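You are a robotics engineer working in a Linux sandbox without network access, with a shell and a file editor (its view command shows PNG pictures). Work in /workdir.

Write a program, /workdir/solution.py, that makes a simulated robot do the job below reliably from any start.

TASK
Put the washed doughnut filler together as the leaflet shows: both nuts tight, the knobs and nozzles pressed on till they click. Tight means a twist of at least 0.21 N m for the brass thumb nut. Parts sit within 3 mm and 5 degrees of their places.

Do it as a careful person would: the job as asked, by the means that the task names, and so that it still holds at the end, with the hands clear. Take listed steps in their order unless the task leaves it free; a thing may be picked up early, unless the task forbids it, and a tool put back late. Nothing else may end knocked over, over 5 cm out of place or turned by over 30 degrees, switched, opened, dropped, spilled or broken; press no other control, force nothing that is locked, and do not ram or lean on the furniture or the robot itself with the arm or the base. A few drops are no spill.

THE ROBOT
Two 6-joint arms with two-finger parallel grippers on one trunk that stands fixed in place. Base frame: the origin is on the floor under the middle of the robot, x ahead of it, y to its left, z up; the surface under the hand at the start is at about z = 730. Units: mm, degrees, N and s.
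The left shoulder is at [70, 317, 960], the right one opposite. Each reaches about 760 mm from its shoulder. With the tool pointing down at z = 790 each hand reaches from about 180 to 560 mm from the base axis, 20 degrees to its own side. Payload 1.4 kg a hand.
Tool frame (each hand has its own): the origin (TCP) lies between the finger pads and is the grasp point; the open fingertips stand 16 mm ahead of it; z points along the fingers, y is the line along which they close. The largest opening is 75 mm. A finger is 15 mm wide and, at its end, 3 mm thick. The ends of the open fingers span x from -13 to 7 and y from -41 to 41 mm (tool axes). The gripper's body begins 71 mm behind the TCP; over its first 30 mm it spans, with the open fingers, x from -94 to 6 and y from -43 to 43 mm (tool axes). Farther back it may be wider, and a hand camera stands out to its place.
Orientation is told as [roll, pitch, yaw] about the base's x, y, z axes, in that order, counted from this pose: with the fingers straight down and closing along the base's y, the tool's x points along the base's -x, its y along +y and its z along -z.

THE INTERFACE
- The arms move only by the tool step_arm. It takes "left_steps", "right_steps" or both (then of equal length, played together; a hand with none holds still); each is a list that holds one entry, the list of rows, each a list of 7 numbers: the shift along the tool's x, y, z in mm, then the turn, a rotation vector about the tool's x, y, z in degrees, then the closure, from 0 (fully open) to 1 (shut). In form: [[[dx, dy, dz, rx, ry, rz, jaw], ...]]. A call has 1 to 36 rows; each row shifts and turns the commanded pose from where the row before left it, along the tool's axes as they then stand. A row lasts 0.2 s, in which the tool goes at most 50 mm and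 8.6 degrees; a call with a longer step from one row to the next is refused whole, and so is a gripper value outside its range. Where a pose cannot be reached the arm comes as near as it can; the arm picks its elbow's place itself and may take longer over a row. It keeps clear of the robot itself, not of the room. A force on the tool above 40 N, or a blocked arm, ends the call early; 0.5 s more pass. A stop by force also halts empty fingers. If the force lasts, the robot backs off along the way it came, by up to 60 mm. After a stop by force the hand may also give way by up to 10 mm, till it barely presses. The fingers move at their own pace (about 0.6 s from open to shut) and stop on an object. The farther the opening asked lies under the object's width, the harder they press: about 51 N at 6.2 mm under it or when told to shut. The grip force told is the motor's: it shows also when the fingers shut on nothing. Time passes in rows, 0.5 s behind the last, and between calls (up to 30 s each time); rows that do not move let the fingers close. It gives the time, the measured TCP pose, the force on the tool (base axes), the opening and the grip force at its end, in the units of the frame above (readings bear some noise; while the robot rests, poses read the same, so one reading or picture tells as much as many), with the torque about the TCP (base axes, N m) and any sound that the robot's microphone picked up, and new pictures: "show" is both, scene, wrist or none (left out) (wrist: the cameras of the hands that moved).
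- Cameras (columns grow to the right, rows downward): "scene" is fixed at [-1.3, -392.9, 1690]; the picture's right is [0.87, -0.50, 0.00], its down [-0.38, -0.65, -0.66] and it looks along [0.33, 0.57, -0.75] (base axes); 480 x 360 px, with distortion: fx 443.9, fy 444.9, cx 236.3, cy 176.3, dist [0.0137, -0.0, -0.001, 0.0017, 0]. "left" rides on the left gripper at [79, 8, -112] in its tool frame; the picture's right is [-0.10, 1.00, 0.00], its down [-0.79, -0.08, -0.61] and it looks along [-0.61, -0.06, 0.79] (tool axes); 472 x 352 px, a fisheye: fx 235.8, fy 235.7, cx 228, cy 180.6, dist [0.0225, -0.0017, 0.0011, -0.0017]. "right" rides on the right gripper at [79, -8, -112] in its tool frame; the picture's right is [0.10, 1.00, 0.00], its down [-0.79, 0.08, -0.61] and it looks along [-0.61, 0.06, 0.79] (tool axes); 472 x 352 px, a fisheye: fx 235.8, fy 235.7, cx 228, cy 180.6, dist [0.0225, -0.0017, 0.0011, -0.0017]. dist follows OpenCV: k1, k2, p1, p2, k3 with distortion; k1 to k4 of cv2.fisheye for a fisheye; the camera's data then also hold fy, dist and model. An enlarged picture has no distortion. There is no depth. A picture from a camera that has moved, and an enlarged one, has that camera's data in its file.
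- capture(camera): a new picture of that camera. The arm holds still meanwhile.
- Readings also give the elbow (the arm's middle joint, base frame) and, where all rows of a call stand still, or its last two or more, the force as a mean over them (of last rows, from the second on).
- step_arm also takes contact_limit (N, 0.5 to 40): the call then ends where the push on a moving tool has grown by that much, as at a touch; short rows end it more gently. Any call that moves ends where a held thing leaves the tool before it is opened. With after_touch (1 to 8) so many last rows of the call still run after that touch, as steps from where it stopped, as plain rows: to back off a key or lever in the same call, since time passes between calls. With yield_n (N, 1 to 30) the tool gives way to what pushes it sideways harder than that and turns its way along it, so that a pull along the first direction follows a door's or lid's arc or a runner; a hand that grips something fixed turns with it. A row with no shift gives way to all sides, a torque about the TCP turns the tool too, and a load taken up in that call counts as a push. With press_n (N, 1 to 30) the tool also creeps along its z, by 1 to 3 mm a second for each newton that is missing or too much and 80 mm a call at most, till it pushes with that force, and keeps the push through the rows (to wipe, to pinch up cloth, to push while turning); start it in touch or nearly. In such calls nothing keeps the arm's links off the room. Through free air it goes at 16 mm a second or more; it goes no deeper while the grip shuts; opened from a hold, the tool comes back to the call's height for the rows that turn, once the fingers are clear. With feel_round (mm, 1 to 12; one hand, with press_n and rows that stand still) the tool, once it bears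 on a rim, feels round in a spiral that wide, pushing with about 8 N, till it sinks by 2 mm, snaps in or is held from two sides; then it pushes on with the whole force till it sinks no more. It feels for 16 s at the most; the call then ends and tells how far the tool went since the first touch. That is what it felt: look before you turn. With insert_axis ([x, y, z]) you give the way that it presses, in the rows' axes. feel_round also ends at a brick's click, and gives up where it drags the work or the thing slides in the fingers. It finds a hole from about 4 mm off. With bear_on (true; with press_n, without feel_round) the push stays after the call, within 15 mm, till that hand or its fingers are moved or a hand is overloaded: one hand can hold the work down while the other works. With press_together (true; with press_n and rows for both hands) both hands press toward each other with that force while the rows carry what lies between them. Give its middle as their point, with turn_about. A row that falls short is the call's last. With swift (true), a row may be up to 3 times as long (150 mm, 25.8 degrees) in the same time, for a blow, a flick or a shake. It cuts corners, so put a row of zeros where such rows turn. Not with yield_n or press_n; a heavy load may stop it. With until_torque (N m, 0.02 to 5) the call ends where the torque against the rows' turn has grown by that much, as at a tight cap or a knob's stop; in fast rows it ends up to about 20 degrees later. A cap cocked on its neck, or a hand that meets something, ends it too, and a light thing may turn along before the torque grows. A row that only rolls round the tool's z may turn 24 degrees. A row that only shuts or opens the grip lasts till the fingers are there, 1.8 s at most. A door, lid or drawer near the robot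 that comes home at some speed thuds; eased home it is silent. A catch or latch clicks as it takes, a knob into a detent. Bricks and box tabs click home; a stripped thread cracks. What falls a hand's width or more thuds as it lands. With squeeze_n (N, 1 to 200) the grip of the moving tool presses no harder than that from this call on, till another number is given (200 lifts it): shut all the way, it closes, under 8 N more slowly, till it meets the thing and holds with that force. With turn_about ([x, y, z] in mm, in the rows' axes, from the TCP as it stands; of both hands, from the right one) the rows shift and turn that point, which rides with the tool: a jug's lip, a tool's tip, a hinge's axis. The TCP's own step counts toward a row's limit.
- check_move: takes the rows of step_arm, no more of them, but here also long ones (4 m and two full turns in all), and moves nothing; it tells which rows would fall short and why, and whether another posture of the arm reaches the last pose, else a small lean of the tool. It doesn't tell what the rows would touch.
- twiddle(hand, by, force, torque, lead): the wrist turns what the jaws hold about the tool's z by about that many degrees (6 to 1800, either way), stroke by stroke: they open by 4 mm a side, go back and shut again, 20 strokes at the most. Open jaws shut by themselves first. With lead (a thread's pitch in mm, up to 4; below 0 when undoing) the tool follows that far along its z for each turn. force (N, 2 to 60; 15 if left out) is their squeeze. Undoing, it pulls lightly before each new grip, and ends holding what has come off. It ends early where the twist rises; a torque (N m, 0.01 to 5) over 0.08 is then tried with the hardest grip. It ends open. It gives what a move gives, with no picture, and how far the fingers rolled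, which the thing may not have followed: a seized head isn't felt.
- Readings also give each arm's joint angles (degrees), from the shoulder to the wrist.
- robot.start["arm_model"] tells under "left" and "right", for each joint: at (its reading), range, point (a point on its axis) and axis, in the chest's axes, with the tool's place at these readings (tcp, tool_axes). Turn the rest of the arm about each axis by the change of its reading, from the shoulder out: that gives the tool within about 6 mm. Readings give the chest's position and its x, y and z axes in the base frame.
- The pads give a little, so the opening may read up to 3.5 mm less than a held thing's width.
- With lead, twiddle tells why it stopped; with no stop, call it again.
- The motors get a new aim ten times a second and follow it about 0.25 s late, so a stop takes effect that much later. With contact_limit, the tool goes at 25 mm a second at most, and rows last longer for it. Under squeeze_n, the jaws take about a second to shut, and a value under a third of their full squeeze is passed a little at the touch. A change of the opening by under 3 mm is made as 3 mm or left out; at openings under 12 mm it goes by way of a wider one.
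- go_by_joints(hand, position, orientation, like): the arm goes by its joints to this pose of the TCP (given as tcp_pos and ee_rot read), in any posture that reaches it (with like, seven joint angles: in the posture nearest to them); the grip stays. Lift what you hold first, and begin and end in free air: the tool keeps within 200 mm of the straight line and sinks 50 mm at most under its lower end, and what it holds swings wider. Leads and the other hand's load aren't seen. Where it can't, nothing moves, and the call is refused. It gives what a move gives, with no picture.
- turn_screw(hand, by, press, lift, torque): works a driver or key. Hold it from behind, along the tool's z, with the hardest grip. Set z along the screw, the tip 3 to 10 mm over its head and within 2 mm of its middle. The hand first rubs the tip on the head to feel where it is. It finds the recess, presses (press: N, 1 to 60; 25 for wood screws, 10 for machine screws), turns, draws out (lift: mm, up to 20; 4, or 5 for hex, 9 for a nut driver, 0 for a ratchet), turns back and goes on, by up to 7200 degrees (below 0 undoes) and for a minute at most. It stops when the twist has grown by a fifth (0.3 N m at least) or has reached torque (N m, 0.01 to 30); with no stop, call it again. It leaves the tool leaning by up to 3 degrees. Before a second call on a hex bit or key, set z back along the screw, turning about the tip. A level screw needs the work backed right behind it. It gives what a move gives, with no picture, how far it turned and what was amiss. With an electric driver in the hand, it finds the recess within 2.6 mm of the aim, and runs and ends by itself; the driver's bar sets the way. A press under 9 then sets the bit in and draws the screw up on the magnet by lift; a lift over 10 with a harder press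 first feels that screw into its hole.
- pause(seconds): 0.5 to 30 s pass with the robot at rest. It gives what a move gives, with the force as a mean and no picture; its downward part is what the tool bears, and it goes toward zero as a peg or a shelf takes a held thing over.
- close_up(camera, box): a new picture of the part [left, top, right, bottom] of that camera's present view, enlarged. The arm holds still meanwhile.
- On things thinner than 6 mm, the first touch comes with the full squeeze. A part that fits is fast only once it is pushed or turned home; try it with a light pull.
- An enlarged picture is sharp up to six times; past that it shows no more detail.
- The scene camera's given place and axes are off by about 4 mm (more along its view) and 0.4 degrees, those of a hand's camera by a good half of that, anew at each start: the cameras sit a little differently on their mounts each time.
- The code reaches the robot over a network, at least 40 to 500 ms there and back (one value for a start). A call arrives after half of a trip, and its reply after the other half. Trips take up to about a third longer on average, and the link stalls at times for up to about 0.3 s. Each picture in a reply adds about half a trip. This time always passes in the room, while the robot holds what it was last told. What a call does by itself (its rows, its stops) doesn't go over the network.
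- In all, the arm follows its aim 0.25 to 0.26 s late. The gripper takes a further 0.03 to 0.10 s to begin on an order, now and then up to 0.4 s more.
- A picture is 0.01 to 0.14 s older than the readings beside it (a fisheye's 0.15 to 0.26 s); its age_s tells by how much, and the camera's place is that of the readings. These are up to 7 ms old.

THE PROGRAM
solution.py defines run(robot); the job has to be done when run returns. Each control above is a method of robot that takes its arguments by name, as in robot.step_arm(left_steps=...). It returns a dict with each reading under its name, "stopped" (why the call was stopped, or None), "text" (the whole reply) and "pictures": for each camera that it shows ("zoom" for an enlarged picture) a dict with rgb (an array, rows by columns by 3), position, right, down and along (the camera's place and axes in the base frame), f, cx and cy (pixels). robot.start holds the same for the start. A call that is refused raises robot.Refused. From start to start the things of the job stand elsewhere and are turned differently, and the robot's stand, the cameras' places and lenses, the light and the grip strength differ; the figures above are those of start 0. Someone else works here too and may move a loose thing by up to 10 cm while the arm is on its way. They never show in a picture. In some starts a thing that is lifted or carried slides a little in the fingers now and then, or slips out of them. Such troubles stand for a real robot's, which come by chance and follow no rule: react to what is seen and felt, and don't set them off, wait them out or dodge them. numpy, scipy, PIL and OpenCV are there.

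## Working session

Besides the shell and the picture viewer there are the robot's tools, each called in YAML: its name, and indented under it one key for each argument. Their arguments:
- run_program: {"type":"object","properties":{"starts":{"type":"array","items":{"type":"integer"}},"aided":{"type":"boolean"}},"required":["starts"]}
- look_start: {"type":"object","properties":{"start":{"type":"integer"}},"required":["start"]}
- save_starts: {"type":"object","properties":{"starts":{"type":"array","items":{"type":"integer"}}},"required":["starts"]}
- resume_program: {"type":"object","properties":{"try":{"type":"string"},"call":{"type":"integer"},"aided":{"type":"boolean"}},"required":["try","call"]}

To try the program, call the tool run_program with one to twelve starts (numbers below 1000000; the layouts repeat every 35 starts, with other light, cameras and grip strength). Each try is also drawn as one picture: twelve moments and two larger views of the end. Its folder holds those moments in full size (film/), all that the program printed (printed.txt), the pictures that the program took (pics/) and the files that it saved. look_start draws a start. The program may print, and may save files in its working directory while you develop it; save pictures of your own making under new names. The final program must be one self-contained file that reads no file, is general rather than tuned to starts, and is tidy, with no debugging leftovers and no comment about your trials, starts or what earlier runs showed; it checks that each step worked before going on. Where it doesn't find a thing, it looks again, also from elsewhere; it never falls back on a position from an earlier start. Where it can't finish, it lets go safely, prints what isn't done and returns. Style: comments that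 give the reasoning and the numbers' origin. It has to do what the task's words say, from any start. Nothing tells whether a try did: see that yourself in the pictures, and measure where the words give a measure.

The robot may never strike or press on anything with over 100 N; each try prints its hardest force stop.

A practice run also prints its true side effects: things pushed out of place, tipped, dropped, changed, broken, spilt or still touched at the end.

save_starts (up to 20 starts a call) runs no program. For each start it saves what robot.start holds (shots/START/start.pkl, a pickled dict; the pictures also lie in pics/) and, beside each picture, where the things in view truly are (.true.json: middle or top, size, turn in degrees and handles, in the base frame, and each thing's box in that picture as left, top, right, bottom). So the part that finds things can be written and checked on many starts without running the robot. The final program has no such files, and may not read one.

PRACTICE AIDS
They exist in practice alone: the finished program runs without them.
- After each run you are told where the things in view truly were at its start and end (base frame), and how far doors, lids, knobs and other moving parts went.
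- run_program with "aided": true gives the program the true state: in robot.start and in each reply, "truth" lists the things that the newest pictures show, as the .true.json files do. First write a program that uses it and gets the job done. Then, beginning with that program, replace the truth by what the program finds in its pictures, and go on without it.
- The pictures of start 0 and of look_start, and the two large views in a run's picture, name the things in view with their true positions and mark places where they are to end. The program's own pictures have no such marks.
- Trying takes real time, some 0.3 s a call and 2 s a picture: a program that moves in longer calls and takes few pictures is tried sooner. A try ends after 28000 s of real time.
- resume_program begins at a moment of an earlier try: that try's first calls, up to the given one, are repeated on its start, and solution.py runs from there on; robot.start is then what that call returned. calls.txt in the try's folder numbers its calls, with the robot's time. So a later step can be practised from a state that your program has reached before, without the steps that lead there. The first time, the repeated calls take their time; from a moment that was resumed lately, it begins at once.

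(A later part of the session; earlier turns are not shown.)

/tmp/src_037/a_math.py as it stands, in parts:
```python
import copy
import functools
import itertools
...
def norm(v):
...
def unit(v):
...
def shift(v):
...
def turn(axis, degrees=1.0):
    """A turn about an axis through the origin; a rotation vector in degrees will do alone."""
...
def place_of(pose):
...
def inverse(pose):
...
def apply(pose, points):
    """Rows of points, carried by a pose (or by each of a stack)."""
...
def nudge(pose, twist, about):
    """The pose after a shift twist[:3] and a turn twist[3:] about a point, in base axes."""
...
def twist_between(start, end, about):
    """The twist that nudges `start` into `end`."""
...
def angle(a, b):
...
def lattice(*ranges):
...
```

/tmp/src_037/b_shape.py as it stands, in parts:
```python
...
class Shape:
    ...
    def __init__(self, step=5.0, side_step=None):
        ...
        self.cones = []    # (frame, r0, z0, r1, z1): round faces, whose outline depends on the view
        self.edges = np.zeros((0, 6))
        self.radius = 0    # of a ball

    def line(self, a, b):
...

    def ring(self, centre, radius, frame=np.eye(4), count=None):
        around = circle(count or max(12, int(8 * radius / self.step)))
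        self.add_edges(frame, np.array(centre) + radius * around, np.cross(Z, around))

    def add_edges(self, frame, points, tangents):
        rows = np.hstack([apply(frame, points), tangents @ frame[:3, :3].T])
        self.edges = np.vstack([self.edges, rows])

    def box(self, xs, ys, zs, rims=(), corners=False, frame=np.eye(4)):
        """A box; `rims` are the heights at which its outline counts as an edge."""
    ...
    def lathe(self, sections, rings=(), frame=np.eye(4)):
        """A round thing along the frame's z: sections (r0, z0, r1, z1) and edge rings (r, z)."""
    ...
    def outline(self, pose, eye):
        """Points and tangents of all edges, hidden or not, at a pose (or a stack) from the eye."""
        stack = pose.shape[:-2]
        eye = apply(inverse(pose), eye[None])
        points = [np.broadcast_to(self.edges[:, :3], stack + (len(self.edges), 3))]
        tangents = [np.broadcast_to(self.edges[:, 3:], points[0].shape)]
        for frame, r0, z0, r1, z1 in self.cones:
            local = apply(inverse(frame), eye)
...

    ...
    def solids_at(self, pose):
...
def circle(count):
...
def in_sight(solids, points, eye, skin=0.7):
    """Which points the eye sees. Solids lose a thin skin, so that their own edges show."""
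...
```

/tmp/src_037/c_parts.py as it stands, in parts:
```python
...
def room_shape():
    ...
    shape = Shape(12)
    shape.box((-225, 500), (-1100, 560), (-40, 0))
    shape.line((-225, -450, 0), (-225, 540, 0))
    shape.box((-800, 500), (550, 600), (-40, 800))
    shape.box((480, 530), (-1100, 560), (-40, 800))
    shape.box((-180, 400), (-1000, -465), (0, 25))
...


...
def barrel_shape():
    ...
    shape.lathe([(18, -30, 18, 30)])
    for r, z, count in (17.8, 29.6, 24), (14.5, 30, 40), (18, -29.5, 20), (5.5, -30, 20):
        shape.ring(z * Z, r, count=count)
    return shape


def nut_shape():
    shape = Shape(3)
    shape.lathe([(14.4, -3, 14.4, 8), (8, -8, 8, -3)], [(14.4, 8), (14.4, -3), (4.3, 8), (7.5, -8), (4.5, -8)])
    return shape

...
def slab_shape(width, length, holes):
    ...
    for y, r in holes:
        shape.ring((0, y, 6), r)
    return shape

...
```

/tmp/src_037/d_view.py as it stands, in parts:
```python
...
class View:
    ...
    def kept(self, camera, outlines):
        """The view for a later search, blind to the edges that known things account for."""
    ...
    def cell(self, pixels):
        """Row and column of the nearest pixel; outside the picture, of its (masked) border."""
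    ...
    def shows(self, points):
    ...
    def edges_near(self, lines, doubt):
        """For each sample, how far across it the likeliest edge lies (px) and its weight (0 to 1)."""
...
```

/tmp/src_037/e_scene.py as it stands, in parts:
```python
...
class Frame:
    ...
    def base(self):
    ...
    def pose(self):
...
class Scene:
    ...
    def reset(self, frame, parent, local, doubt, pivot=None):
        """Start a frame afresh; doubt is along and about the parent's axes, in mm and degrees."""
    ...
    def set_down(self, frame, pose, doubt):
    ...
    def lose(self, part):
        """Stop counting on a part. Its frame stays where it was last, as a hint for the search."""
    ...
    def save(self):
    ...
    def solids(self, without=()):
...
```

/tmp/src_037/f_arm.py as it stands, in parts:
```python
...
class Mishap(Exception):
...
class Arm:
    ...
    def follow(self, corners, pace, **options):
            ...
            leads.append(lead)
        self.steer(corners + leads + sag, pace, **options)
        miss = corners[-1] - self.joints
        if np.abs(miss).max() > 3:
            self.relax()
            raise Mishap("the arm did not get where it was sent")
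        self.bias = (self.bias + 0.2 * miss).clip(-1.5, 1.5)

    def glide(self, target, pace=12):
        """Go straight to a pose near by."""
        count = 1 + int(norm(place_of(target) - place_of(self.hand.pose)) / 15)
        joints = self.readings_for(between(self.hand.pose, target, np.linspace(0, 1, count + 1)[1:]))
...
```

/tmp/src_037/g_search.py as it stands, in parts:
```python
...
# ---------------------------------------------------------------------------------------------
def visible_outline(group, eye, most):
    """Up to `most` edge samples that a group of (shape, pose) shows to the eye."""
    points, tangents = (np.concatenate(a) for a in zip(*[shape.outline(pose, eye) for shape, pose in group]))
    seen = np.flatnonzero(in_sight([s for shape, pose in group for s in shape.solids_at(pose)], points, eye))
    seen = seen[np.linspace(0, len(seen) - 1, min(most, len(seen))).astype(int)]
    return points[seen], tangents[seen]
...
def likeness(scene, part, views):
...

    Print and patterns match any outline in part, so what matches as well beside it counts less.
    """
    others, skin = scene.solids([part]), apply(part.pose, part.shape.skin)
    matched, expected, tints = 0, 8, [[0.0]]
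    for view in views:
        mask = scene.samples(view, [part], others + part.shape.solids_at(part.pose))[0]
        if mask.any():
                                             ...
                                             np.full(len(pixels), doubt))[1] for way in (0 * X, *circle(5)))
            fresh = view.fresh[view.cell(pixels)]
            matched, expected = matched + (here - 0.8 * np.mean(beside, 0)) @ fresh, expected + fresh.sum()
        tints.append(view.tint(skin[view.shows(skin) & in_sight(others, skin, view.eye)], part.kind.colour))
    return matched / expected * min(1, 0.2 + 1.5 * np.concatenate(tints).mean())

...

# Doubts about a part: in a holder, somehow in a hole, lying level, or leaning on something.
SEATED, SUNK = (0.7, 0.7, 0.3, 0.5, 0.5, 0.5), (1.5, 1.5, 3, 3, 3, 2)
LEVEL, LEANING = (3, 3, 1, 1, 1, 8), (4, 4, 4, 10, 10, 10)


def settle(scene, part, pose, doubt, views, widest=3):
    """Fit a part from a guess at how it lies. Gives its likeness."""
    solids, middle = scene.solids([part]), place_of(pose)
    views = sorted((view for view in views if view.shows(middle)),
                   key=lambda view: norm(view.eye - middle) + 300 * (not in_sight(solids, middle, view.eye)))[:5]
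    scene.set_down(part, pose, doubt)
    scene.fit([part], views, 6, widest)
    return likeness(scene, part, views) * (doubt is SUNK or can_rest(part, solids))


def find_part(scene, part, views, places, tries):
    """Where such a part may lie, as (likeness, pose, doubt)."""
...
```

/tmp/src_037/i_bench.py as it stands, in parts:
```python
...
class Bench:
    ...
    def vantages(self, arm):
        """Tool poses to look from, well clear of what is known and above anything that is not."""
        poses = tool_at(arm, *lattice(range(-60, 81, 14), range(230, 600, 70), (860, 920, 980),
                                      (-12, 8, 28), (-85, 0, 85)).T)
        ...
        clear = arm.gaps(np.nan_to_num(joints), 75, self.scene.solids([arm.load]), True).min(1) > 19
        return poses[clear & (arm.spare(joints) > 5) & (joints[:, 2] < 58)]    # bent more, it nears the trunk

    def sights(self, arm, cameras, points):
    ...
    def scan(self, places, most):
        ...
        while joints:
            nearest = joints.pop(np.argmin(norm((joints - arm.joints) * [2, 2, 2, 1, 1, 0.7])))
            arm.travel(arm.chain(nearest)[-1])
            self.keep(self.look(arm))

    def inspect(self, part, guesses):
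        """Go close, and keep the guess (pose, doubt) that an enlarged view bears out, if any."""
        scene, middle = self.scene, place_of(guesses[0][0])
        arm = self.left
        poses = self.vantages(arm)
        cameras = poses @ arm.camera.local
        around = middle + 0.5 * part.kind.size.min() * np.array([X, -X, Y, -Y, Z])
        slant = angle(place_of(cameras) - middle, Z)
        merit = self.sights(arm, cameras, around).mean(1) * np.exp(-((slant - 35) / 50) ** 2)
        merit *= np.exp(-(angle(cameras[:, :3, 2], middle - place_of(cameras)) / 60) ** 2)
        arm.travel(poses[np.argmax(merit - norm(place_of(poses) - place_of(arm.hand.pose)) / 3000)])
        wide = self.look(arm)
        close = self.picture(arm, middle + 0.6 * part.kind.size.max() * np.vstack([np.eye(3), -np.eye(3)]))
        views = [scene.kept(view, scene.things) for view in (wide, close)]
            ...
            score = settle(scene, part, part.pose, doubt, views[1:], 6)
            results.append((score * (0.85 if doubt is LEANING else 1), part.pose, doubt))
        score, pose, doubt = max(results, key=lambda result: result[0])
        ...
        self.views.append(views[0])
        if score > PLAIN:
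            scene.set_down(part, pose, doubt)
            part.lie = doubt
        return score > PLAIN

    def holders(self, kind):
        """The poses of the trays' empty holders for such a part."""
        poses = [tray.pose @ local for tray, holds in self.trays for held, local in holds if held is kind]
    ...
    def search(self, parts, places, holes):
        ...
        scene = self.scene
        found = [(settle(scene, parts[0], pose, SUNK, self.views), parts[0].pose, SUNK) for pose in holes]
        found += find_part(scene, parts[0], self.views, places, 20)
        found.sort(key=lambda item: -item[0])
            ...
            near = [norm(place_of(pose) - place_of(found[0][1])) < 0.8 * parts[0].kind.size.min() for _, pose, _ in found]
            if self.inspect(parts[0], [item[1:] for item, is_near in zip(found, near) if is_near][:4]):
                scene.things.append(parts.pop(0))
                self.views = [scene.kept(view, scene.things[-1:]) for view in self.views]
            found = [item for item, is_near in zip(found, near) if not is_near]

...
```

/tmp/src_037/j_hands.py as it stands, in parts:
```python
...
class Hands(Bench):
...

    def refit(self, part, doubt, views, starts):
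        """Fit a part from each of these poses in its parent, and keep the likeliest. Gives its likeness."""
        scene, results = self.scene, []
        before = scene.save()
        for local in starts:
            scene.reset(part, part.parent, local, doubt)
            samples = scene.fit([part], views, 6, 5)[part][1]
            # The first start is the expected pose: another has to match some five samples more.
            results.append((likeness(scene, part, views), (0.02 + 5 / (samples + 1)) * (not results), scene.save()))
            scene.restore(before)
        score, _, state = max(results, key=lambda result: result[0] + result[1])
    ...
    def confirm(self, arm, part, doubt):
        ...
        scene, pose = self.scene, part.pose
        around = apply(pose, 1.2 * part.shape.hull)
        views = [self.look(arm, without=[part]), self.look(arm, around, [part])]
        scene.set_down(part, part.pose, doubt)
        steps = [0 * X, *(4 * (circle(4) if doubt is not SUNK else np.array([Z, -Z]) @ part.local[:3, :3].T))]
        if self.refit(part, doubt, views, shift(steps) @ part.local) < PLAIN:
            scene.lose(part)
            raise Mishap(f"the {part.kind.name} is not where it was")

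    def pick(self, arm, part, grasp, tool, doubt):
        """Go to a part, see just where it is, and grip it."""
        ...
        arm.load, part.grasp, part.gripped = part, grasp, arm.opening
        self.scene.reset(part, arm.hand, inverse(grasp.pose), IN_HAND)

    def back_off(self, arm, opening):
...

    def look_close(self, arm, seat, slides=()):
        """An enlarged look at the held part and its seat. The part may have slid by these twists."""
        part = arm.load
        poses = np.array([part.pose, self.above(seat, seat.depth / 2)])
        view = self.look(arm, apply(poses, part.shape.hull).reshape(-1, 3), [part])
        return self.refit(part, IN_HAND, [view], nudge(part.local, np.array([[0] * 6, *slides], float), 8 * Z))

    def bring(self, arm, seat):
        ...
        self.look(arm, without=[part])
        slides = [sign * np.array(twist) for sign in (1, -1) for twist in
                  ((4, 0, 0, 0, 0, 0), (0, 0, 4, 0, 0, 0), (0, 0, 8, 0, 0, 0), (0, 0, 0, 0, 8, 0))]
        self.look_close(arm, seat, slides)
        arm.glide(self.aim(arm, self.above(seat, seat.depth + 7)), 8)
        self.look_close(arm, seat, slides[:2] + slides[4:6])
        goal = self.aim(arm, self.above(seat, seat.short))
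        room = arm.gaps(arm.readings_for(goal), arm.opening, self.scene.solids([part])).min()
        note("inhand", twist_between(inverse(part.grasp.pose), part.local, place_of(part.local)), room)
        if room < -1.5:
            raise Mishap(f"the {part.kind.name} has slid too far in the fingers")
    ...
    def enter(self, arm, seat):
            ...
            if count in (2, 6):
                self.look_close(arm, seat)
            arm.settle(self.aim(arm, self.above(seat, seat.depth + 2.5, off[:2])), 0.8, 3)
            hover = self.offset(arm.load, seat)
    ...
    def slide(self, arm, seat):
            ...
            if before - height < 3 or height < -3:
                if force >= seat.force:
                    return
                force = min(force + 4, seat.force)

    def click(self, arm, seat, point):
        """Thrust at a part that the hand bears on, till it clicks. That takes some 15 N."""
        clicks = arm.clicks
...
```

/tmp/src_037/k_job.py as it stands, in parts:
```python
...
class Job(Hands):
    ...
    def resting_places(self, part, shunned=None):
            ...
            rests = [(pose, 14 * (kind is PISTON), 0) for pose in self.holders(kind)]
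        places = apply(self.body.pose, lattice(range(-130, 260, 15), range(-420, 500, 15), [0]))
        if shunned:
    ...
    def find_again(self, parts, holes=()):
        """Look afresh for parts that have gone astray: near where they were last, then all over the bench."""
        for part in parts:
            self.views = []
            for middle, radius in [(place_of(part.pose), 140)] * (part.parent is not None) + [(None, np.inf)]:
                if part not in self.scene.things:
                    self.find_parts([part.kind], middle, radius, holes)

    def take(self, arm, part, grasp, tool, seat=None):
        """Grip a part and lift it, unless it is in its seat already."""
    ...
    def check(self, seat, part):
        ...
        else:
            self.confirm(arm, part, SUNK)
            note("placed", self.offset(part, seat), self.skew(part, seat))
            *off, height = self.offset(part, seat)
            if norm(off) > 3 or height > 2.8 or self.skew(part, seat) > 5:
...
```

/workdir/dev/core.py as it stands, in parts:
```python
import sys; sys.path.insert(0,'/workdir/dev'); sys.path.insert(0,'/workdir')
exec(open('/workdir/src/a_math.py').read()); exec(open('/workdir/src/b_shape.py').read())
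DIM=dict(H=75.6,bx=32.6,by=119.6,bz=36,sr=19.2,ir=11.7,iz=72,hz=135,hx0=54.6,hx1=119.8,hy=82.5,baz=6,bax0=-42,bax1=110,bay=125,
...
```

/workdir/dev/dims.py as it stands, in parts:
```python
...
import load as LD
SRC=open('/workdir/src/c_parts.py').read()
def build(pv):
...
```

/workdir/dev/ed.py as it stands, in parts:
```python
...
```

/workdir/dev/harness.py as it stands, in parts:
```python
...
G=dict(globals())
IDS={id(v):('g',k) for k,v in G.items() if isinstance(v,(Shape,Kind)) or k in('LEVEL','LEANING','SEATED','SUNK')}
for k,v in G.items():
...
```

```bash
cd /workdir && python - <<'E'
import sys; sys.path.insert(0,'dev')
from ed import sub
sub('b_shape.py','''        self.edges = np.zeros((0, 6))
''','''        self.edges = np.zeros((0, 9))    # point, tangent, and for a hole's rim the normal of its face
''')
sub('b_shape.py','''    def ring(self, centre, radius, frame=np.eye(4), count=None):
        around = circle(count or max(12, int(8 * radius / self.step)))
        self.add_edges(frame, np.array(centre) + radius * around, np.cross(Z, around))

    def add_edges(self, frame, points, tangents):
        rows = np.hstack([apply(frame, points), tangents @ frame[:3, :3].T])
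        self.edges = np.vstack([self.edges, rows])
''','''    def ring(self, centre, radius, frame=np.eye(4), count=None, face=0):
        """A circle round the frame's z; that of a hole lies in a face that looks up (1) or down (-1)."""
        around = circle(count or max(12, int(8 * radius / self.step)))
        self.add_edges(frame, np.array(centre) + radius * around, np.cross(Z, around), face)

    def add_edges(self, frame, points, tangents, face=0):
        rows = np.hstack([apply(frame, points), tangents @ frame[:3, :3].T, 0 * points + face * frame[:3, 2]])
        self.edges = np.vstack([self.edges, rows])
''')
sub('b_shape.py','''        points = [np.broadcast_to(self.edges[:, :3], stack + (len(self.edges), 3))]
        tangents = [np.broadcast_to(self.edges[:, 3:], points[0].shape)]
''','''        spots, ways, faces = np.split(self.edges, 3, 1)
        # A hole that is seen from under 12 degrees is no more than a line, so it is sunk out of sight.
        points = [spots - 3 * faces * ((unit(eye - spots) * faces).sum(-1, keepdims=True) < 0.2)]
        tangents = [np.broadcast_to(ways, points[0].shape)]
''')
sub('b_shape.py','''        stack = pose.shape[:-2]
''','')
sub('c_parts.py','''    for r, z, count in (17.8, 29.6, 24), (14.5, 30, 40), (18, -29.5, 20), (5.5, -30, 20):
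        shape.ring(z * Z, r, count=count)
''','''    for r, z, count, face in (17.9, 29.4, 24, 0), (14.3, 29.6, 40, 1), (17.9, -29.4, 24, 0), (5.5, -30, 20, -1):
        shape.ring(z * Z, r, count=count, face=face)
''')
sub('c_parts.py','''    shape.lathe([(14.4, -3, 14.4, 8), (8, -8, 8, -3)], [(14.4, 8), (14.4, -3), (4.3, 8), (7.5, -8), (4.5, -8)])
''','''    shape.lathe([(14.4, -3, 14.4, 8), (8, -8, 8, -3)], [(14.4, 8), (14.4, -3), (7.5, -8)])
    for side in 1, -1:
        shape.ring(8 * side * Z, 4.4, face=side)
''')
sub('c_parts.py','''        shape.ring((0, y, 6), r)
''','''        shape.ring((0, y, 6), r, face=1)
''')
sub('c_parts.py','''    shape.box((-225, 500), (-1100, 560), (-40, 0))
    shape.line((-225, -450, 0), (-225, 540, 0))
    shape.box((-800, 500), (550, 600), (-40, 800))
''','''    shape.box((-500, 500), (-1100, 560), (-300, 0))    # the hand is not to go under its level either
    shape.line((-225, -450, 0), (-225, 520, 0))
    shape.box((-800, 500), (525, 600), (-40, 800))
''')
sub('k_job.py','range(-420, 500, 15)','range(-420, 440, 15)')

sub('j_hands.py','''    def refit(self, part, doubt, views, starts):
        """Fit a part from each of these poses in its parent, and keep the likeliest. Gives its likeness."""
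        scene, results = self.scene, []
        before = scene.save()
        for local in starts:
''','''    def refit(self, part, doubt, views, shifts, turns=((0, 0, 0),)):
        """Fit a part that may have moved by any of these shifts and turns, in its parent's axes.

        It is fitted from where it is expected and from the best of those. Gives its likeness.
        """
        scene, view, results, votes = self.scene, views[-1], [], []
        turned = nudge(part.local, np.hstack([0 * np.array(turns), turns]), place_of(part.local))
        for local in turned:
            outline = visible_outline([(part.shape, part.base @ local)], view.eye, 150, scene.solids([part]))
            votes.append(view.votes(*outline, shifts @ part.base[:3, :3].T, 3)[0])
        starts = [shift(shifts[i]) @ turned[np.argmax(votes, 0)[i]] for i in peaks(np.max(votes, 0), shifts, 4, 2)]
        before = scene.save()
        for local in [part.local, *starts]:
''')
sub('j_hands.py','''        steps = [0 * X, *(4 * (circle(4) if doubt is not SUNK else np.array([Z, -Z]) @ part.local[:3, :3].T))]
        if self.refit(part, doubt, views, shift(steps) @ part.local) < PLAIN:
''','''        if doubt is SUNK:
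            shifts = lattice(*[np.arange(-2, 2.1)] * 2, np.arange(-4, 9.1)) @ part.local[:3, :3].T
        else:
            shifts = lattice(*[np.arange(-16, 16.1, 0.8)] * 2, [0])
        if self.refit(part, doubt, views, shifts) < PLAIN:
''')
sub('j_hands.py','''        around = apply(pose, 1.2 * part.shape.hull)
''','''        around = apply(pose, part.shape.hull + 8 * unit(part.shape.hull))
''')
sub('j_hands.py','''    def look_close(self, arm, seat, slides=()):
        """An enlarged look at the held part and its seat. The part may have slid by these twists."""
''','''    def look_close(self, arm, seat, slide=4):
        """An enlarged look at the held part and its seat. The part may have slid and pitched that far."""
''')
sub('j_hands.py','''        return self.refit(part, IN_HAND, [view], nudge(part.local, np.array([[0] * 6, *slides], float), 8 * Z))
''','''        steps = np.arange(-slide, slide + 0.1, 0.8)
        return self.refit(part, IN_HAND, [view], lattice(steps, [0], steps), np.outer(range(-slide, slide + 1, 4), Y))
''')
sub('j_hands.py','''        slides = [sign * np.array(twist) for sign in (1, -1) for twist in
                  ((4, 0, 0, 0, 0, 0), (0, 0, 4, 0, 0, 0), (0, 0, 8, 0, 0, 0), (0, 0, 0, 0, 8, 0))]
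        self.look_close(arm, seat, slides)
''','''        self.look_close(arm, seat, 12)
''')
sub('j_hands.py','''        self.look_close(arm, seat, slides[:2] + slides[4:6])
''','''        self.look_close(arm, seat)
''')
sub('g_search.py','''def visible_outline(group, eye, most):
    """Up to `most` edge samples that a group of (shape, pose) shows to the eye."""
''','''def visible_outline(group, eye, most, others=()):
    """Up to `most` edge samples that a group of (shape, pose) shows to the eye, past other solids."""
''')
sub('g_search.py','''    seen = np.flatnonzero(in_sight([s for shape, pose in group for s in shape.solids_at(pose)], points, eye))
''','''    seen = np.flatnonzero(in_sight([*others, *(s for shape, pose in group for s in shape.solids_at(pose))], points, eye))
''')
E
cat > tmp/t13.py <<'E'
import sys; sys.path.insert(0,'/workdir/dev')
from rp import *
R=[]
def nt(w,*a):
    if w=='refit': R[:]=a[1]
H.note=nt
rows={}
for s in (14,15,17,18,19):
  for n,job,part,doubt,views,starts in stored(s):
    held=part.parent is job.left.hand
    if held and len(starts)!=9: continue
    loc=part.local.copy()
    sunk=np.allclose(doubt,SUNK)
    if held:
        st=np.arange(-12,12.1,.8); sc=job.refit(part,doubt,views,lattice(st,[0],st),np.outer(range(-12,13,4),Y))
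    else: sc=job.refit(part,doubt,views,lattice(*[np.arange(-2,2.1)]*2,np.arange(-4,9.1))@part.local[:3,:3].T if sunk else lattice(*[np.arange(-16,16.1,.8)]*2,[0]))
    tw=twist_between(loc,part.local,place_of(loc))
    rows.setdefault((part.kind.name,'held' if held else 'sunk' if sunk else 'free'),[]).append('%d:%d=%d%s'%(s,n,100*sc,'(%.0f,%.0f,%.0f|%.0f)'%(*tw[:3],norm(tw[3:])) if norm(tw[:3])>3.5 or norm(tw[3:])>4 else '') if sc<.25 or norm(tw[:3])>3.5 or norm(tw[3:])>4 else '%d'%(100*sc))
for k in sorted(rows): print(*k,' '.join(rows[k]))
E
time python tmp/t13.py
```

```text
ball free 51 47 45 50 46 49 54 55 42 50 56 18:120=40(4,-2,-0|0) 53 49 45
ball held 49 51 48 50 52 34 54 46 17:114=50(-2,0,-1|12) 51 51 29 47 19:89=49(-1,0,-1|12) 53
bar free 52 51 45 58
bar held 14:585=9 15:830=17 18:639=17 30
bar sunk 28 30 28 38
barrel free 41 36 35 14:197=35(-6,-1,0|0) 14:201=30(-10,-1,0|0) 35 26 15:188=2 44 15:275=26(-5,4,0|0) 34 15:357=32(-14,1,0|0) 15:376=0 15:397=0 15:414=33(1,3,0|0) 35 33 29 44 29 54 39 18:188=44(-4,1,1|1) 31 18:231=0 40 32 33 54 19:197=37(-9,-2,-0|0) 43 19:232=18
barrel held 42 44 38 14:211=13 40 42 40 15:289=23(-1,-0,9|12) 15:343=36(4,0,-3|11) 15:386=0 15:404=19 29 47 46 47 40 28 18:197=45(3,0,-1|4) 18:221=0 51 40 50 19:185=12 39 19:240=35(-3,-0,7|1)
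barrel sunk 43 48 48 30 26 15:439=28(0,-2,7|1) 32 32 41 29 18:210=46(-0,1,9|0) 41 19:143=24 43 19:228=49(0,-0,7|2) 28
knob free 52 53 51 49 48 50 53 46 48 18:851=24(11,-7,-0|0) 51 52 51
knob held 55 56 57 44 50 40 48 44 47 32 52 32 40
knob sunk 50 48 50 57 54 51 14:711=49(1,4,0|0) 44 42 41 49 18:706=47(-1,4,1|0) 47 18:744=46(-2,2,3|0) 39 38 18:765=2 18:834=48(-3,2,3|1) 47 44 45
nozzle free 48 50 50 41 41 49 50 46 47 52 47 49
nozzle held 47 15:968=15 53 45 57 49 19:783=42(-5,-0,7|5) 51 45
nozzle sunk 44 46 15:982=42(-3,0,1|1) 45 47 35 45 46 43 49 46 41
nut free 40 52 46 52 44 40 56 40 41 54
nut held 47 57 48 51 41 33 54 47 43 41
nut sunk 40 51 49 52 47 47 52 47 50 57
piston free 48 48 45 42 36 44 56 43 42 45 17:592=20(-9,3,0|1) 41 17:789=8(4,-8,-0|0) 62 17:831=6 17:849=9(10,16,0|1) 50 33 28 49 51 50 51 41
piston held 43 14:530=48(-3,-0,-2|0) 31 15:242=33(-2,-0,-3|0) 37 40 46 45 17:661=31(-1,-0,12|0) 17:718=30(-1,0,8|8) 39 33 46 41 32 33 39 42
piston sunk 42 46 14:570=17 50 44 44 48 39 18:596=23(-0,-1,10|1) 41 45 42 45
plate free 47 57 58 60 54
plate held 45 51 56 55 51
plate sunk 59 54 56 59 59
real	1m25.827s
user	1m22.914s
sys	0m2.533s
```

```bash
cd /workdir && python - <<'E'
import sys; sys.path.insert(0,'dev')
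from ed import sub
sub('j_hands.py','''            # The first start is the expected pose: another has to match some five samples more.
            results.append((likeness(scene, part, views), (0.02 + 5 / (samples + 1)) * (not results), scene.save()))
''','''            # The farther from the expected pose, the better it has to match, the more so with few samples.
            moved = norm(twist_between(expected, part.local, place_of(expected)) * [1, 1, 1, 0.4, 0.4, 0.4])
            results.append((likeness(scene, part, views), -moved * (0.006 + 0.5 / (samples + 10)), scene.save()))
''')
sub('j_hands.py','''        before = scene.save()
        for local in [part.local, *starts]:
''','''        before, expected = scene.save(), part.local
        for local in [expected, *starts]:
''')
sub('j_hands.py','np.arange(-4, 9.1))','np.arange(-4, 6.1))')
E
cat > tmp/t11.py <<'E'
import sys; sys.path.insert(0,'/workdir/dev')
from rp import *
H.note=lambda *a:None
ims=[]
for s,ns in (14,(585,211)),(15,(830,968,289)),(19,(783,240)),(17,(661,)):
  for n,job,part,doubt,views,starts in stored(s,lambda n,k,h:n in ns):
    st=np.arange(-12,12.1,.8); loc=part.local
    im=dots(views[-1],job.scene,[part],col=(255,0,0)); sc=job.refit(part,doubt,views,lattice(st,[0],st),np.outer(range(-12,13,4),Y))
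    ims.append(('%d:%d %.2f %s'%(s,n,sc,np.round(twist_between(loc,part.local,place_of(loc))[[0,2,4]])),dots(views[-1],job.scene,[part],im)))
sheet(ims,4,400)
E
python tmp/t11.py
```

```text
(no output)
```

View /workdir/tmp/s.png

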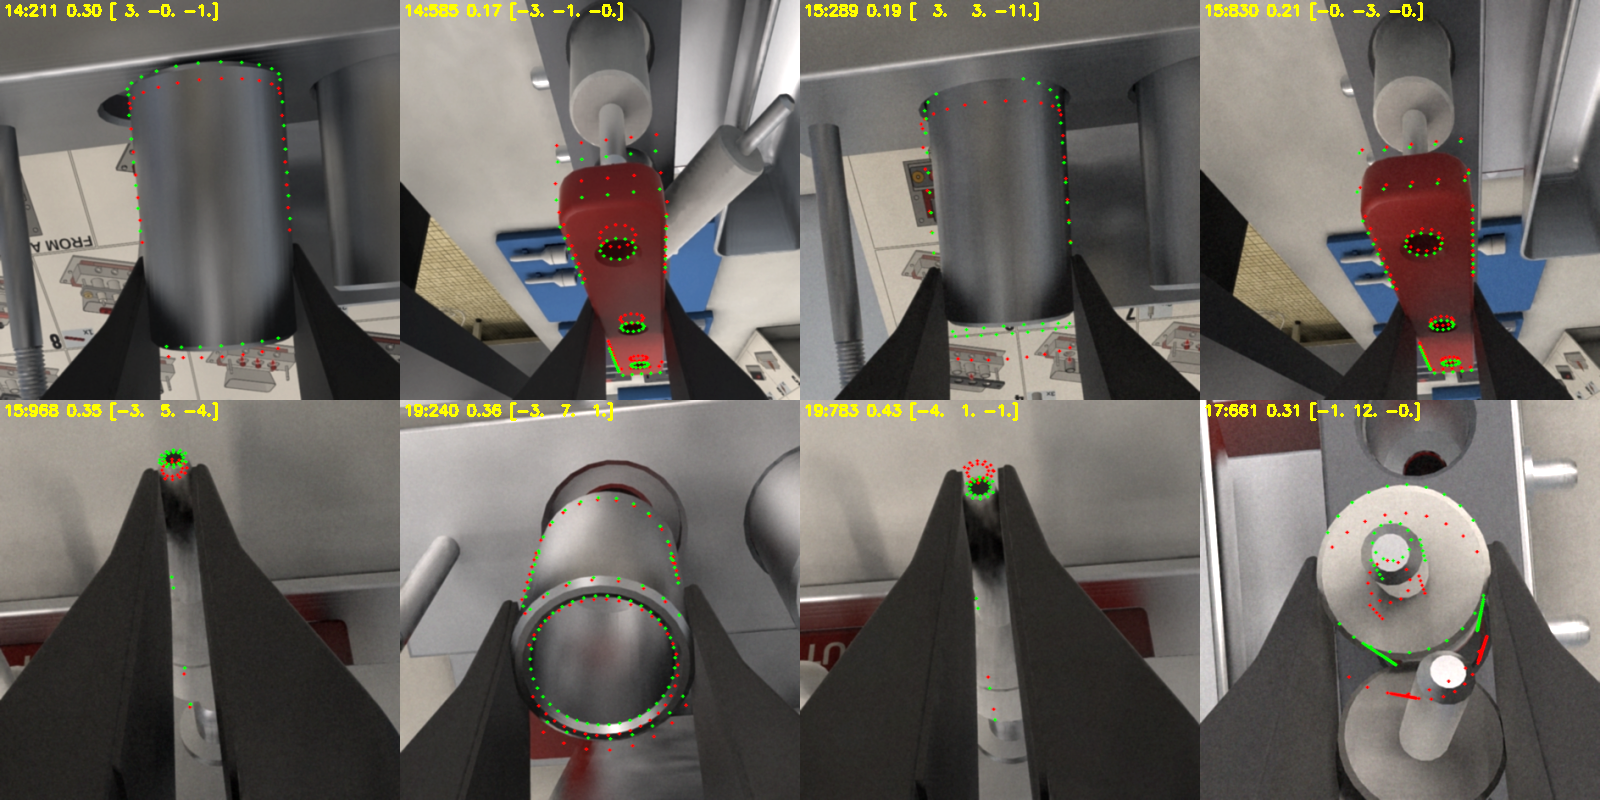

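```bash
cd /workdir && python - <<'E'
import sys,re; sys.path.insert(0,'dev')
from ed import sub
h=open('src/j_hands.py').read()
a=h.index('    def refit(self'); b=h.index('    def pick(self')
open('src/j_hands.py','w').write(h[:a]+h[b:])

sub('g_search.py','''def find_part(scene, part, views, places, tries):''','''def likely_starts(scene, part, views, shifts, turns, count):
    """Of the poses in its parent that these shifts and turns give a part, those that the views support best."""
    turned, others = nudge(part.local, np.hstack([0 * turns, turns]), place_of(part.local)), scene.solids([part])
    votes = np.array([sum(view.votes(*visible_outline([(part.shape, part.base @ local)], view.eye, 120, others),
                                     shifts @ part.base[:3, :3].T, 3 - (view.fisheye is not None))[0] for view in views)
                      for local in turned])
    return [shift(shifts[i]) @ turned[votes[:, i].argmax()] for i in peaks(votes.max(0), shifts, count, 2)]


def refit(scene, part, doubt, views, shifts, turns=np.zeros((1, 3))):
    """Fit a part from where it is expected and from the likeliest other poses. Gives its likeness."""
    before, expected, results = scene.save(), part.local, []
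    for local in [expected, *likely_starts(scene, part, views[-1:], shifts, turns, 4)]:
        scene.reset(part, part.parent, local, doubt)
        samples = scene.fit([part], views, 6, 5)[part][1]
        # The farther from the expected pose, the better it has to match, the more so with few samples.
        moved = norm(twist_between(expected, part.local, place_of(expected)) * [1, 1, 1, 0.4, 0.4, 0.4])
        results.append((likeness(scene, part, views), moved * (0.006 + 0.5 / (samples + 10)), scene.save()))
        scene.restore(before)
    score, _, state = max(results, key=lambda result: result[0] - result[1])
    scene.restore(state)
    for view in views:
        view.pose = view.camera.pose
    note("refit", part, [r[0] for r in results], views[-1])
    return score


def find_near(scene, part, views, pose, chance):
    """How a part may lie that has dropped back to about this pose, as (likeness, pose, doubt)."""
    found = [(settle(scene, part, pose, SUNK, views), part.pose, SUNK)]
    if found[0][0] < 2 * PLAIN:
        scene.set_down(part, pose, ASKEW)
        # Turns that move the part's ends by some 14 mm, many of them about one axis alone.
        turns = chance.normal(0, 1600 / part.kind.size.max(), (120, 3)) * (chance.random((120, 3)) < 0.6)
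        shifts = lattice(*[range(-27, 28, 3)] * 2, (-10, -5, 0))
        starts = likely_starts(scene, part, nearest(views, scene.solids([part]), place_of(pose))[:4], shifts, turns, 3)
        found += [(0.85 * settle(scene, part, part.base @ local, ASKEW, views), part.pose, ASKEW) for local in starts]
    return found


def find_part(scene, part, views, places, tries):''')
sub('g_search.py','''# Doubts about a part: in a holder, somehow in a hole, lying level, or leaning on something.
SEATED, SUNK = (0.7, 0.7, 0.3, 0.5, 0.5, 0.5), (1.5, 1.5, 3, 3, 3, 2)
LEVEL, LEANING = (3, 3, 1, 1, 1, 8), (4, 4, 4, 10, 10, 10)


def settle(scene, part, pose, doubt, views, widest=3):
    """Fit a part from a guess at how it lies. Gives its likeness."""
    solids, middle = scene.solids([part]), place_of(pose)
    views = sorted((view for view in views if view.shows(middle)),
                   key=lambda view: norm(view.eye - middle) + 300 * (not in_sight(solids, middle, view.eye)))[:5]
    scene.set_down(part, pose, doubt)
    scene.fit([part], views, 6, widest)
    return likeness(scene, part, views) * (doubt is SUNK or can_rest(part, solids))
''','''# Doubts about a part: in its holder, somehow in a hole, askew in one, lying level, or leaning.
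SEATED, SUNK, ASKEW = (0.7, 0.7, 0.3, 0.5, 0.5, 0.5), (1.5, 1.5, 3, 3, 3, 2), (3, 3, 3, 6, 6, 6)
LEVEL, LEANING = (3, 3, 1, 1, 1, 8), (4, 4, 4, 10, 10, 10)


def nearest(views, solids, point):
    """The five views that show a point best."""
    return sorted((view for view in views if view.shows(point)),
                  key=lambda view: norm(view.eye - point) + 300 * (not in_sight(solids, point, view.eye)))[:5]


def settle(scene, part, pose, doubt, views, widest=3):
    """Fit a part from a guess at how it lies. Gives its likeness."""
    solids = scene.solids([part])
    views = nearest(views, solids, place_of(pose))
    scene.set_down(part, pose, doubt)
    scene.fit([part], views, 6, widest)
    return likeness(scene, part, views) * (doubt in (SUNK, ASKEW) or can_rest(part, solids))
''')
sub('g_search.py','''    Print and patterns match any outline in part, so what matches as well beside it counts less.
    """
    others, skin = scene.solids([part]), apply(part.pose, part.shape.skin)
    matched, expected, tints = 0, 8, [[0.0]]
''','''    Print and patterns match any outline in part, so what matches as well beside it counts less.
    Any two straight edges match the sides of a round part, so its rims have to match as well.
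    """
    others, skin = scene.solids([part]), apply(part.pose, part.shape.skin)
    matched, expected, tints = np.zeros(2), np.full(2, 8.0), [[0.0]]    # of all samples, and of the rims'
''')
sub('g_search.py','''            fresh = view.fresh[view.cell(pixels)]
            matched, expected = matched + (here - 0.8 * np.mean(beside, 0)) @ fresh, expected + fresh.sum()
''','''            fresh = view.fresh[view.cell(pixels)] * (np.flatnonzero(mask) < [[np.inf], [len(part.shape.edges) or np.inf]])
            matched, expected = matched + fresh @ (here - 0.8 * np.mean(beside, 0)), expected + fresh.sum(1)
''')
sub('g_search.py','''    return matched / expected * min(1,''','''    return min(matched / expected * [1, 1.6]) * min(1,''')

sub('i_bench.py','(860, 920, 980)','(880, 930, 980)')
sub('i_bench.py','''        return poses[clear & (arm.spare(joints) > 5) & (joints[:, 2] < 58)]    # bent more, it nears the trunk
''','''        # With the elbow bent more the arm nears the trunk, and stretched more it is less exact.
        return poses[clear & (arm.spare(joints) > 5) & (joints[:, 2] < 58) & (joints[:, 2] > -48)]
''')
sub('i_bench.py','''            arm.travel(arm.chain(nearest)[-1])
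            self.keep(self.look(arm))
''','''            with contextlib.suppress(Mishap):    # the other views will do
                arm.travel(arm.chain(closest)[-1])
                self.keep(self.look(arm))
''')
sub('i_bench.py','nearest = joints.pop(','closest = joints.pop(')
sub('a_math.py','import copy\n','import contextlib\nimport copy\n')
sub('i_bench.py','''    def inspect(self, part, guesses):
        """Go close, and keep the guess (pose, doubt) that an enlarged view bears out, if any."""
        scene, middle = self.scene, place_of(guesses[0][0])
        arm = self.left
        poses = self.vantages(arm)
        cameras = poses @ arm.camera.local
        around = middle + 0.5 * part.kind.size.min() * np.array([X, -X, Y, -Y, Z])
        slant = angle(place_of(cameras) - middle, Z)
        merit = self.sights(arm, cameras, around).mean(1) * np.exp(-((slant - 35) / 50) ** 2)
        merit *= np.exp(-(angle(cameras[:, :3, 2], middle - place_of(cameras)) / 60) ** 2)
        arm.travel(poses[np.argmax(merit - norm(place_of(poses) - place_of(arm.hand.pose)) / 3000)])
        wide = self.look(arm)
''','''    def go_to_see(self, *faces):
        """Go where the camera best shows one of these faces (points, normal). Gives which one."""
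        arm = self.left
        poses = np.concatenate([[arm.hand.pose], self.vantages(arm)])
        cameras, merits = poses @ arm.camera.local, []
        for points, normal in faces:
            sights = points.mean(0) - place_of(cameras)
            slant, off_centre = angle(-sights, normal), angle(cameras[:, :3, 2], sights)
            # From 35 degrees off its normal, a face shows and so does how far away it is.
            merits.append(self.sights(arm, cameras, points).mean(1) * np.where(slant < 65, 1, 0.1)
                          * np.exp(-((slant - 35) / 50) ** 2 - (off_centre / 60) ** 2))
        worth = np.max(merits, 0) - norm(place_of(poses) - place_of(arm.hand.pose)) / 3000
        for best in peaks(worth + 1, place_of(poses), 4, 30):
            with contextlib.suppress(Mishap):
                if best:
                    arm.travel(poses[best])
                return np.argmax(merits, 0)[best]
        raise Mishap("there is no way to a place to look from")

    def confirm(self, arm, part, doubt):
        """Look at a part from where the hand is, and fit it anew. If it is not there, it is lost."""
        scene, hull = self.scene, part.shape.hull
        views = [self.look(arm, without=[part]), self.look(arm, apply(part.pose, hull + 8 * unit(hull)), [part])]
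        scene.set_down(part, part.pose, doubt)
        if doubt is SUNK:
            shifts = lattice(*[np.arange(-2, 2.1)] * 2, np.arange(-4, 6.1)) @ part.local[:3, :3].T
        else:
            shifts = lattice(*[np.arange(-16, 16.1, 0.8)] * 2, [0])
        if refit(scene, part, doubt, views, shifts) < PLAIN:
            scene.lose(part)
            raise Mishap(f"the {part.kind.name} is not where it was")
        return views[-1]

    def tell_ends(self, barrel, doubt):
        """Confirm a barrel, and which way round it is: only its foot has the small hole."""
        ends = [barrel.pose @ flip @ shift(30 * Z) for flip in (np.eye(4), turn(X, 180))]
        seen = self.go_to_see(*[(apply(end, 8 * circle(5) + Z), end[:3, 2]) for end in ends])
        view = self.confirm(self.left, barrel, doubt)
        end = barrel.pose @ turn(X, 180 * seen) @ shift(30 * Z)
        lines = view.lines(apply(end, 5.5 * circle(30)), np.cross(Z, circle(30)) @ end[:3, :3].T)
        hole = view.edges_near(lines, np.full(30, 0.9 * view.focal[0] / norm(view.eye - place_of(end))))[1].mean()
        note("ends", seen, hole)
        if (hole > 0.3) != seen:
            barrel.local = barrel.local @ turn(X, 180)

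    def inspect(self, part, guesses):
        """Go close, and keep the guess (pose, doubt) that an enlarged view bears out, if any."""
        scene, arm, middle = self.scene, self.left, place_of(guesses[0][0])
        self.go_to_see((middle + 0.5 * part.kind.size.min() * np.array([X, -X, Y, -Y, Z]), Z))
        wide = self.look(arm)
''')
sub('i_bench.py','''            results.append((score * (0.85 if doubt is LEANING else 1), part.pose, doubt))''','''            results.append((score * (0.85 if doubt in (ASKEW, LEANING) else 1), part.pose, doubt))''')
sub('i_bench.py','''        if score > PLAIN:
            scene.set_down(part, pose, doubt)
            part.lie = doubt
        return score > PLAIN
''','''        if score > PLAIN:
            scene.set_down(part, pose, doubt)
            scene.things.append(part)
            part.lie = doubt
            if part.kind is BARREL:
                self.tell_ends(part, doubt)
''')
sub('i_bench.py','''        found = [(settle(scene, parts[0], pose, SUNK, self.views), parts[0].pose, SUNK) for pose in holes]
''','''        found = [item for pose in holes for item in find_near(scene, parts[0], self.views, pose, self.chance)]
''')
sub('i_bench.py','''            if self.inspect(parts[0], [item[1:] for item, is_near in zip(found, near) if is_near][:4]):
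                scene.things.append(parts.pop(0))
                self.views = [scene.kept(view, scene.things[-1:]) for view in self.views]
''','''            with contextlib.suppress(Mishap):
                self.inspect(parts[0], [item[1:] for item, is_near in zip(found, near) if is_near][:4])
            if parts[0] in scene.things:
                self.views = [scene.kept(view, parts[:1]) for view in self.views]
                parts.pop(0)
''')
sub('j_hands.py','''        return self.refit(part, IN_HAND, [view], lattice''','''        return refit(self.scene, part, IN_HAND, [view], lattice''')
sub('j_hands.py','if room < -1.5:','if room < -3:')
sub('j_hands.py','''        self.scene.reset(part, arm.hand, inverse(grasp.pose), IN_HAND)
''','''        # The pads centre and square the part between them; along them it stays where it was.
        off = place_of(inverse(arm.hand.pose) @ part.pose) - place_of(inverse(grasp.pose))
        self.scene.reset(part, arm.hand, shift(off * [1, 0, 1]) @ inverse(grasp.pose), IN_HAND)
''')
sub('j_hands.py','''                if force >= seat.force:
                    return
                force = min(force + 4, seat.force)
''','''                if force >= seat.force:
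                    break
                force = min(force + 4, seat.force)
        if height > seat.short + 9:
            raise Mishap(f"the {seat.kind.name} sticks on its way in")
''')
sub('k_job.py','''        else:
            self.confirm(arm, part, SUNK)
            note("placed"''','''        else:
            if part.kind is BARREL:
                self.tell_ends(part, SUNK)
            else:
                self.confirm(arm, part, SUNK)
            note("placed"''')
sub('k_job.py','''        """Look afresh for parts that have gone astray: near where they were last, then all over the bench."""
        for part in parts:
            self.views = []
            for middle, radius in [(place_of(part.pose), 140)] * (part.parent is not None) + [(None, np.inf)]:
                if part not in self.scene.things:
                    self.find_parts([part.kind], middle, radius, holes)
''','''        """Look afresh for parts that have gone astray: near where they were last, then all over the bench."""
        for part, middle in [(part, place_of(part.pose)) for part in parts if part.parent]:
            if part not in self.scene.things:
                self.views = []
                self.find_parts([part.kind], middle, 140, holes)
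        if any(part not in self.scene.things for part in parts):
            self.find_parts({part.kind for part in parts}, holes=holes)
''')
sub('f_arm.py','''        self.steer(corners + leads + sag, pace, **options)
        miss = corners[-1] - self.joints
        if np.abs(miss).max() > 3:
            self.relax()
            raise Mishap("the arm did not get where it was sent")
        self.bias = (self.bias + 0.2 * miss).clip(-1.5, 1.5)
''','''        self.steer(corners + leads + sag, pace, **options)
        if np.abs(corners[-1] - self.joints).max() > 3:    # once more, from a command that is surely known
            self.relax()
            self.steer([corners[-1] + lead + sag], 12)
        miss = corners[-1] - self.joints
        if np.abs(miss).max() > 3:
            self.relax()
            raise Mishap("the arm did not get where it was sent")
        self.bias = (self.bias + 0.2 * miss.clip(-1, 1)).clip(-1.5, 1.5)
''')
sub('../dev/harness.py',"('LEVEL','LEANING','SEATED','SUNK')","('LEVEL','LEANING','SEATED','SUNK','ASKEW')")
E
sed -i 's/sc=job.refit(part/sc=refit(job.scene,part/g' tmp/t13.py; python tmp/t13.py
```

```text
ball free 52 49 46 52 47 49 55 56 43 51 57 18:120=40(4,-2,-0|0) 53 49 48
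ball held 49 51 48 50 52 15:128=53(1,0,-3|8) 54 46 17:114=50(-2,0,-1|12) 51 51 49 47 19:89=49(-1,0,-1|12) 53
bar free 52 52 45 58
bar held 14:585=17(-3,0,-1|0) 15:830=20 18:639=17 30
bar sunk 31 30 30 38
barrel free 42 41 35 14:197=35(-6,-1,0|0) 14:201=30(-10,-1,0|0) 35 29 15:188=2 44 15:275=26(-5,4,0|0) 34 15:357=31(-13,1,0|1) 15:376=0 15:397=0 15:414=33(1,3,0|0) 35 33 29 45 31 54 40 18:188=44(-4,1,1|1) 31 18:231=0 45 34 33 54 19:197=37(-9,-2,-0|0) 43 19:232=22
barrel held 42 46 48 29 40 42 39 15:289=19(3,0,3|11) 15:343=34(3,0,-2|8) 15:386=0 15:404=19 29 47 46 49 40 36 18:197=45(3,0,-1|4) 18:221=0 51 40 50 19:185=12 39 19:240=35(-3,-0,7|1)
barrel sunk 44 48 56 29 26 26 32 34 41 29 45 41 19:143=29(2,-0,-3|1) 43 19:228=49(0,-0,7|2) 28
knob free 52 53 51 50 48 50 53 46 48 18:851=24(11,-7,-0|0) 51 52 51
knob held 55 56 57 44 50 40 48 44 47 32 53 35 40
knob sunk 50 48 54 57 54 51 14:711=49(1,4,0|0) 44 15:894=48(-2,-2,3|0) 41 49 18:706=47(-1,4,1|0) 51 18:744=46(-2,2,3|0) 43 38 18:765=4 18:834=48(-3,2,3|1) 19:665=51(-2,-1,4|1) 47 45
nozzle free 49 50 51 43 41 53 50 46 49 53 47 49
nozzle held 47 15:968=35(-3,-0,5|4) 55 45 57 19:761=58(1,0,-4|3) 19:783=42(-4,-0,1|1) 56 45
nozzle sunk 44 46 15:982=42(-3,0,1|1) 48 47 36 45 47 46 49 47 41
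nut free 40 52 46 54 45 41 56 41 41 54
nut held 47 57 49 52 41 37 54 51 45 19:315=51(-2,-0,1|4)
nut sunk 40 51 15:490=51(1,-2,-3|0) 52 47 48 52 47 50 58
piston free 48 48 45 34 36 44 45 39 44 45 17:592=5 41 17:789=7(-3,-3,-0|0) 62 17:831=6 17:849=2 51 36 28 49 51 44 51 36
piston held 14:503=42(0,0,-0|4) 14:530=48(-3,-0,-2|0) 14:558=31(2,0,-2|7) 15:242=33(-2,-0,-3|0) 43 15:770=33(-1,-0,5|7) 46 50 17:661=31(-1,-0,12|0) 17:718=30(-1,0,8|8) 44 33 46 41 35 33 39 49
piston sunk 42 48 14:570=10 50 46 46 53 39 18:596=19(-2,-0,-5|1) 41 45 44 19:615=48(-2,-2,2|0)
plate free 47 57 61 62 54
plate held 50 51 56 55 52
plate sunk 59 54 57 59 59
```

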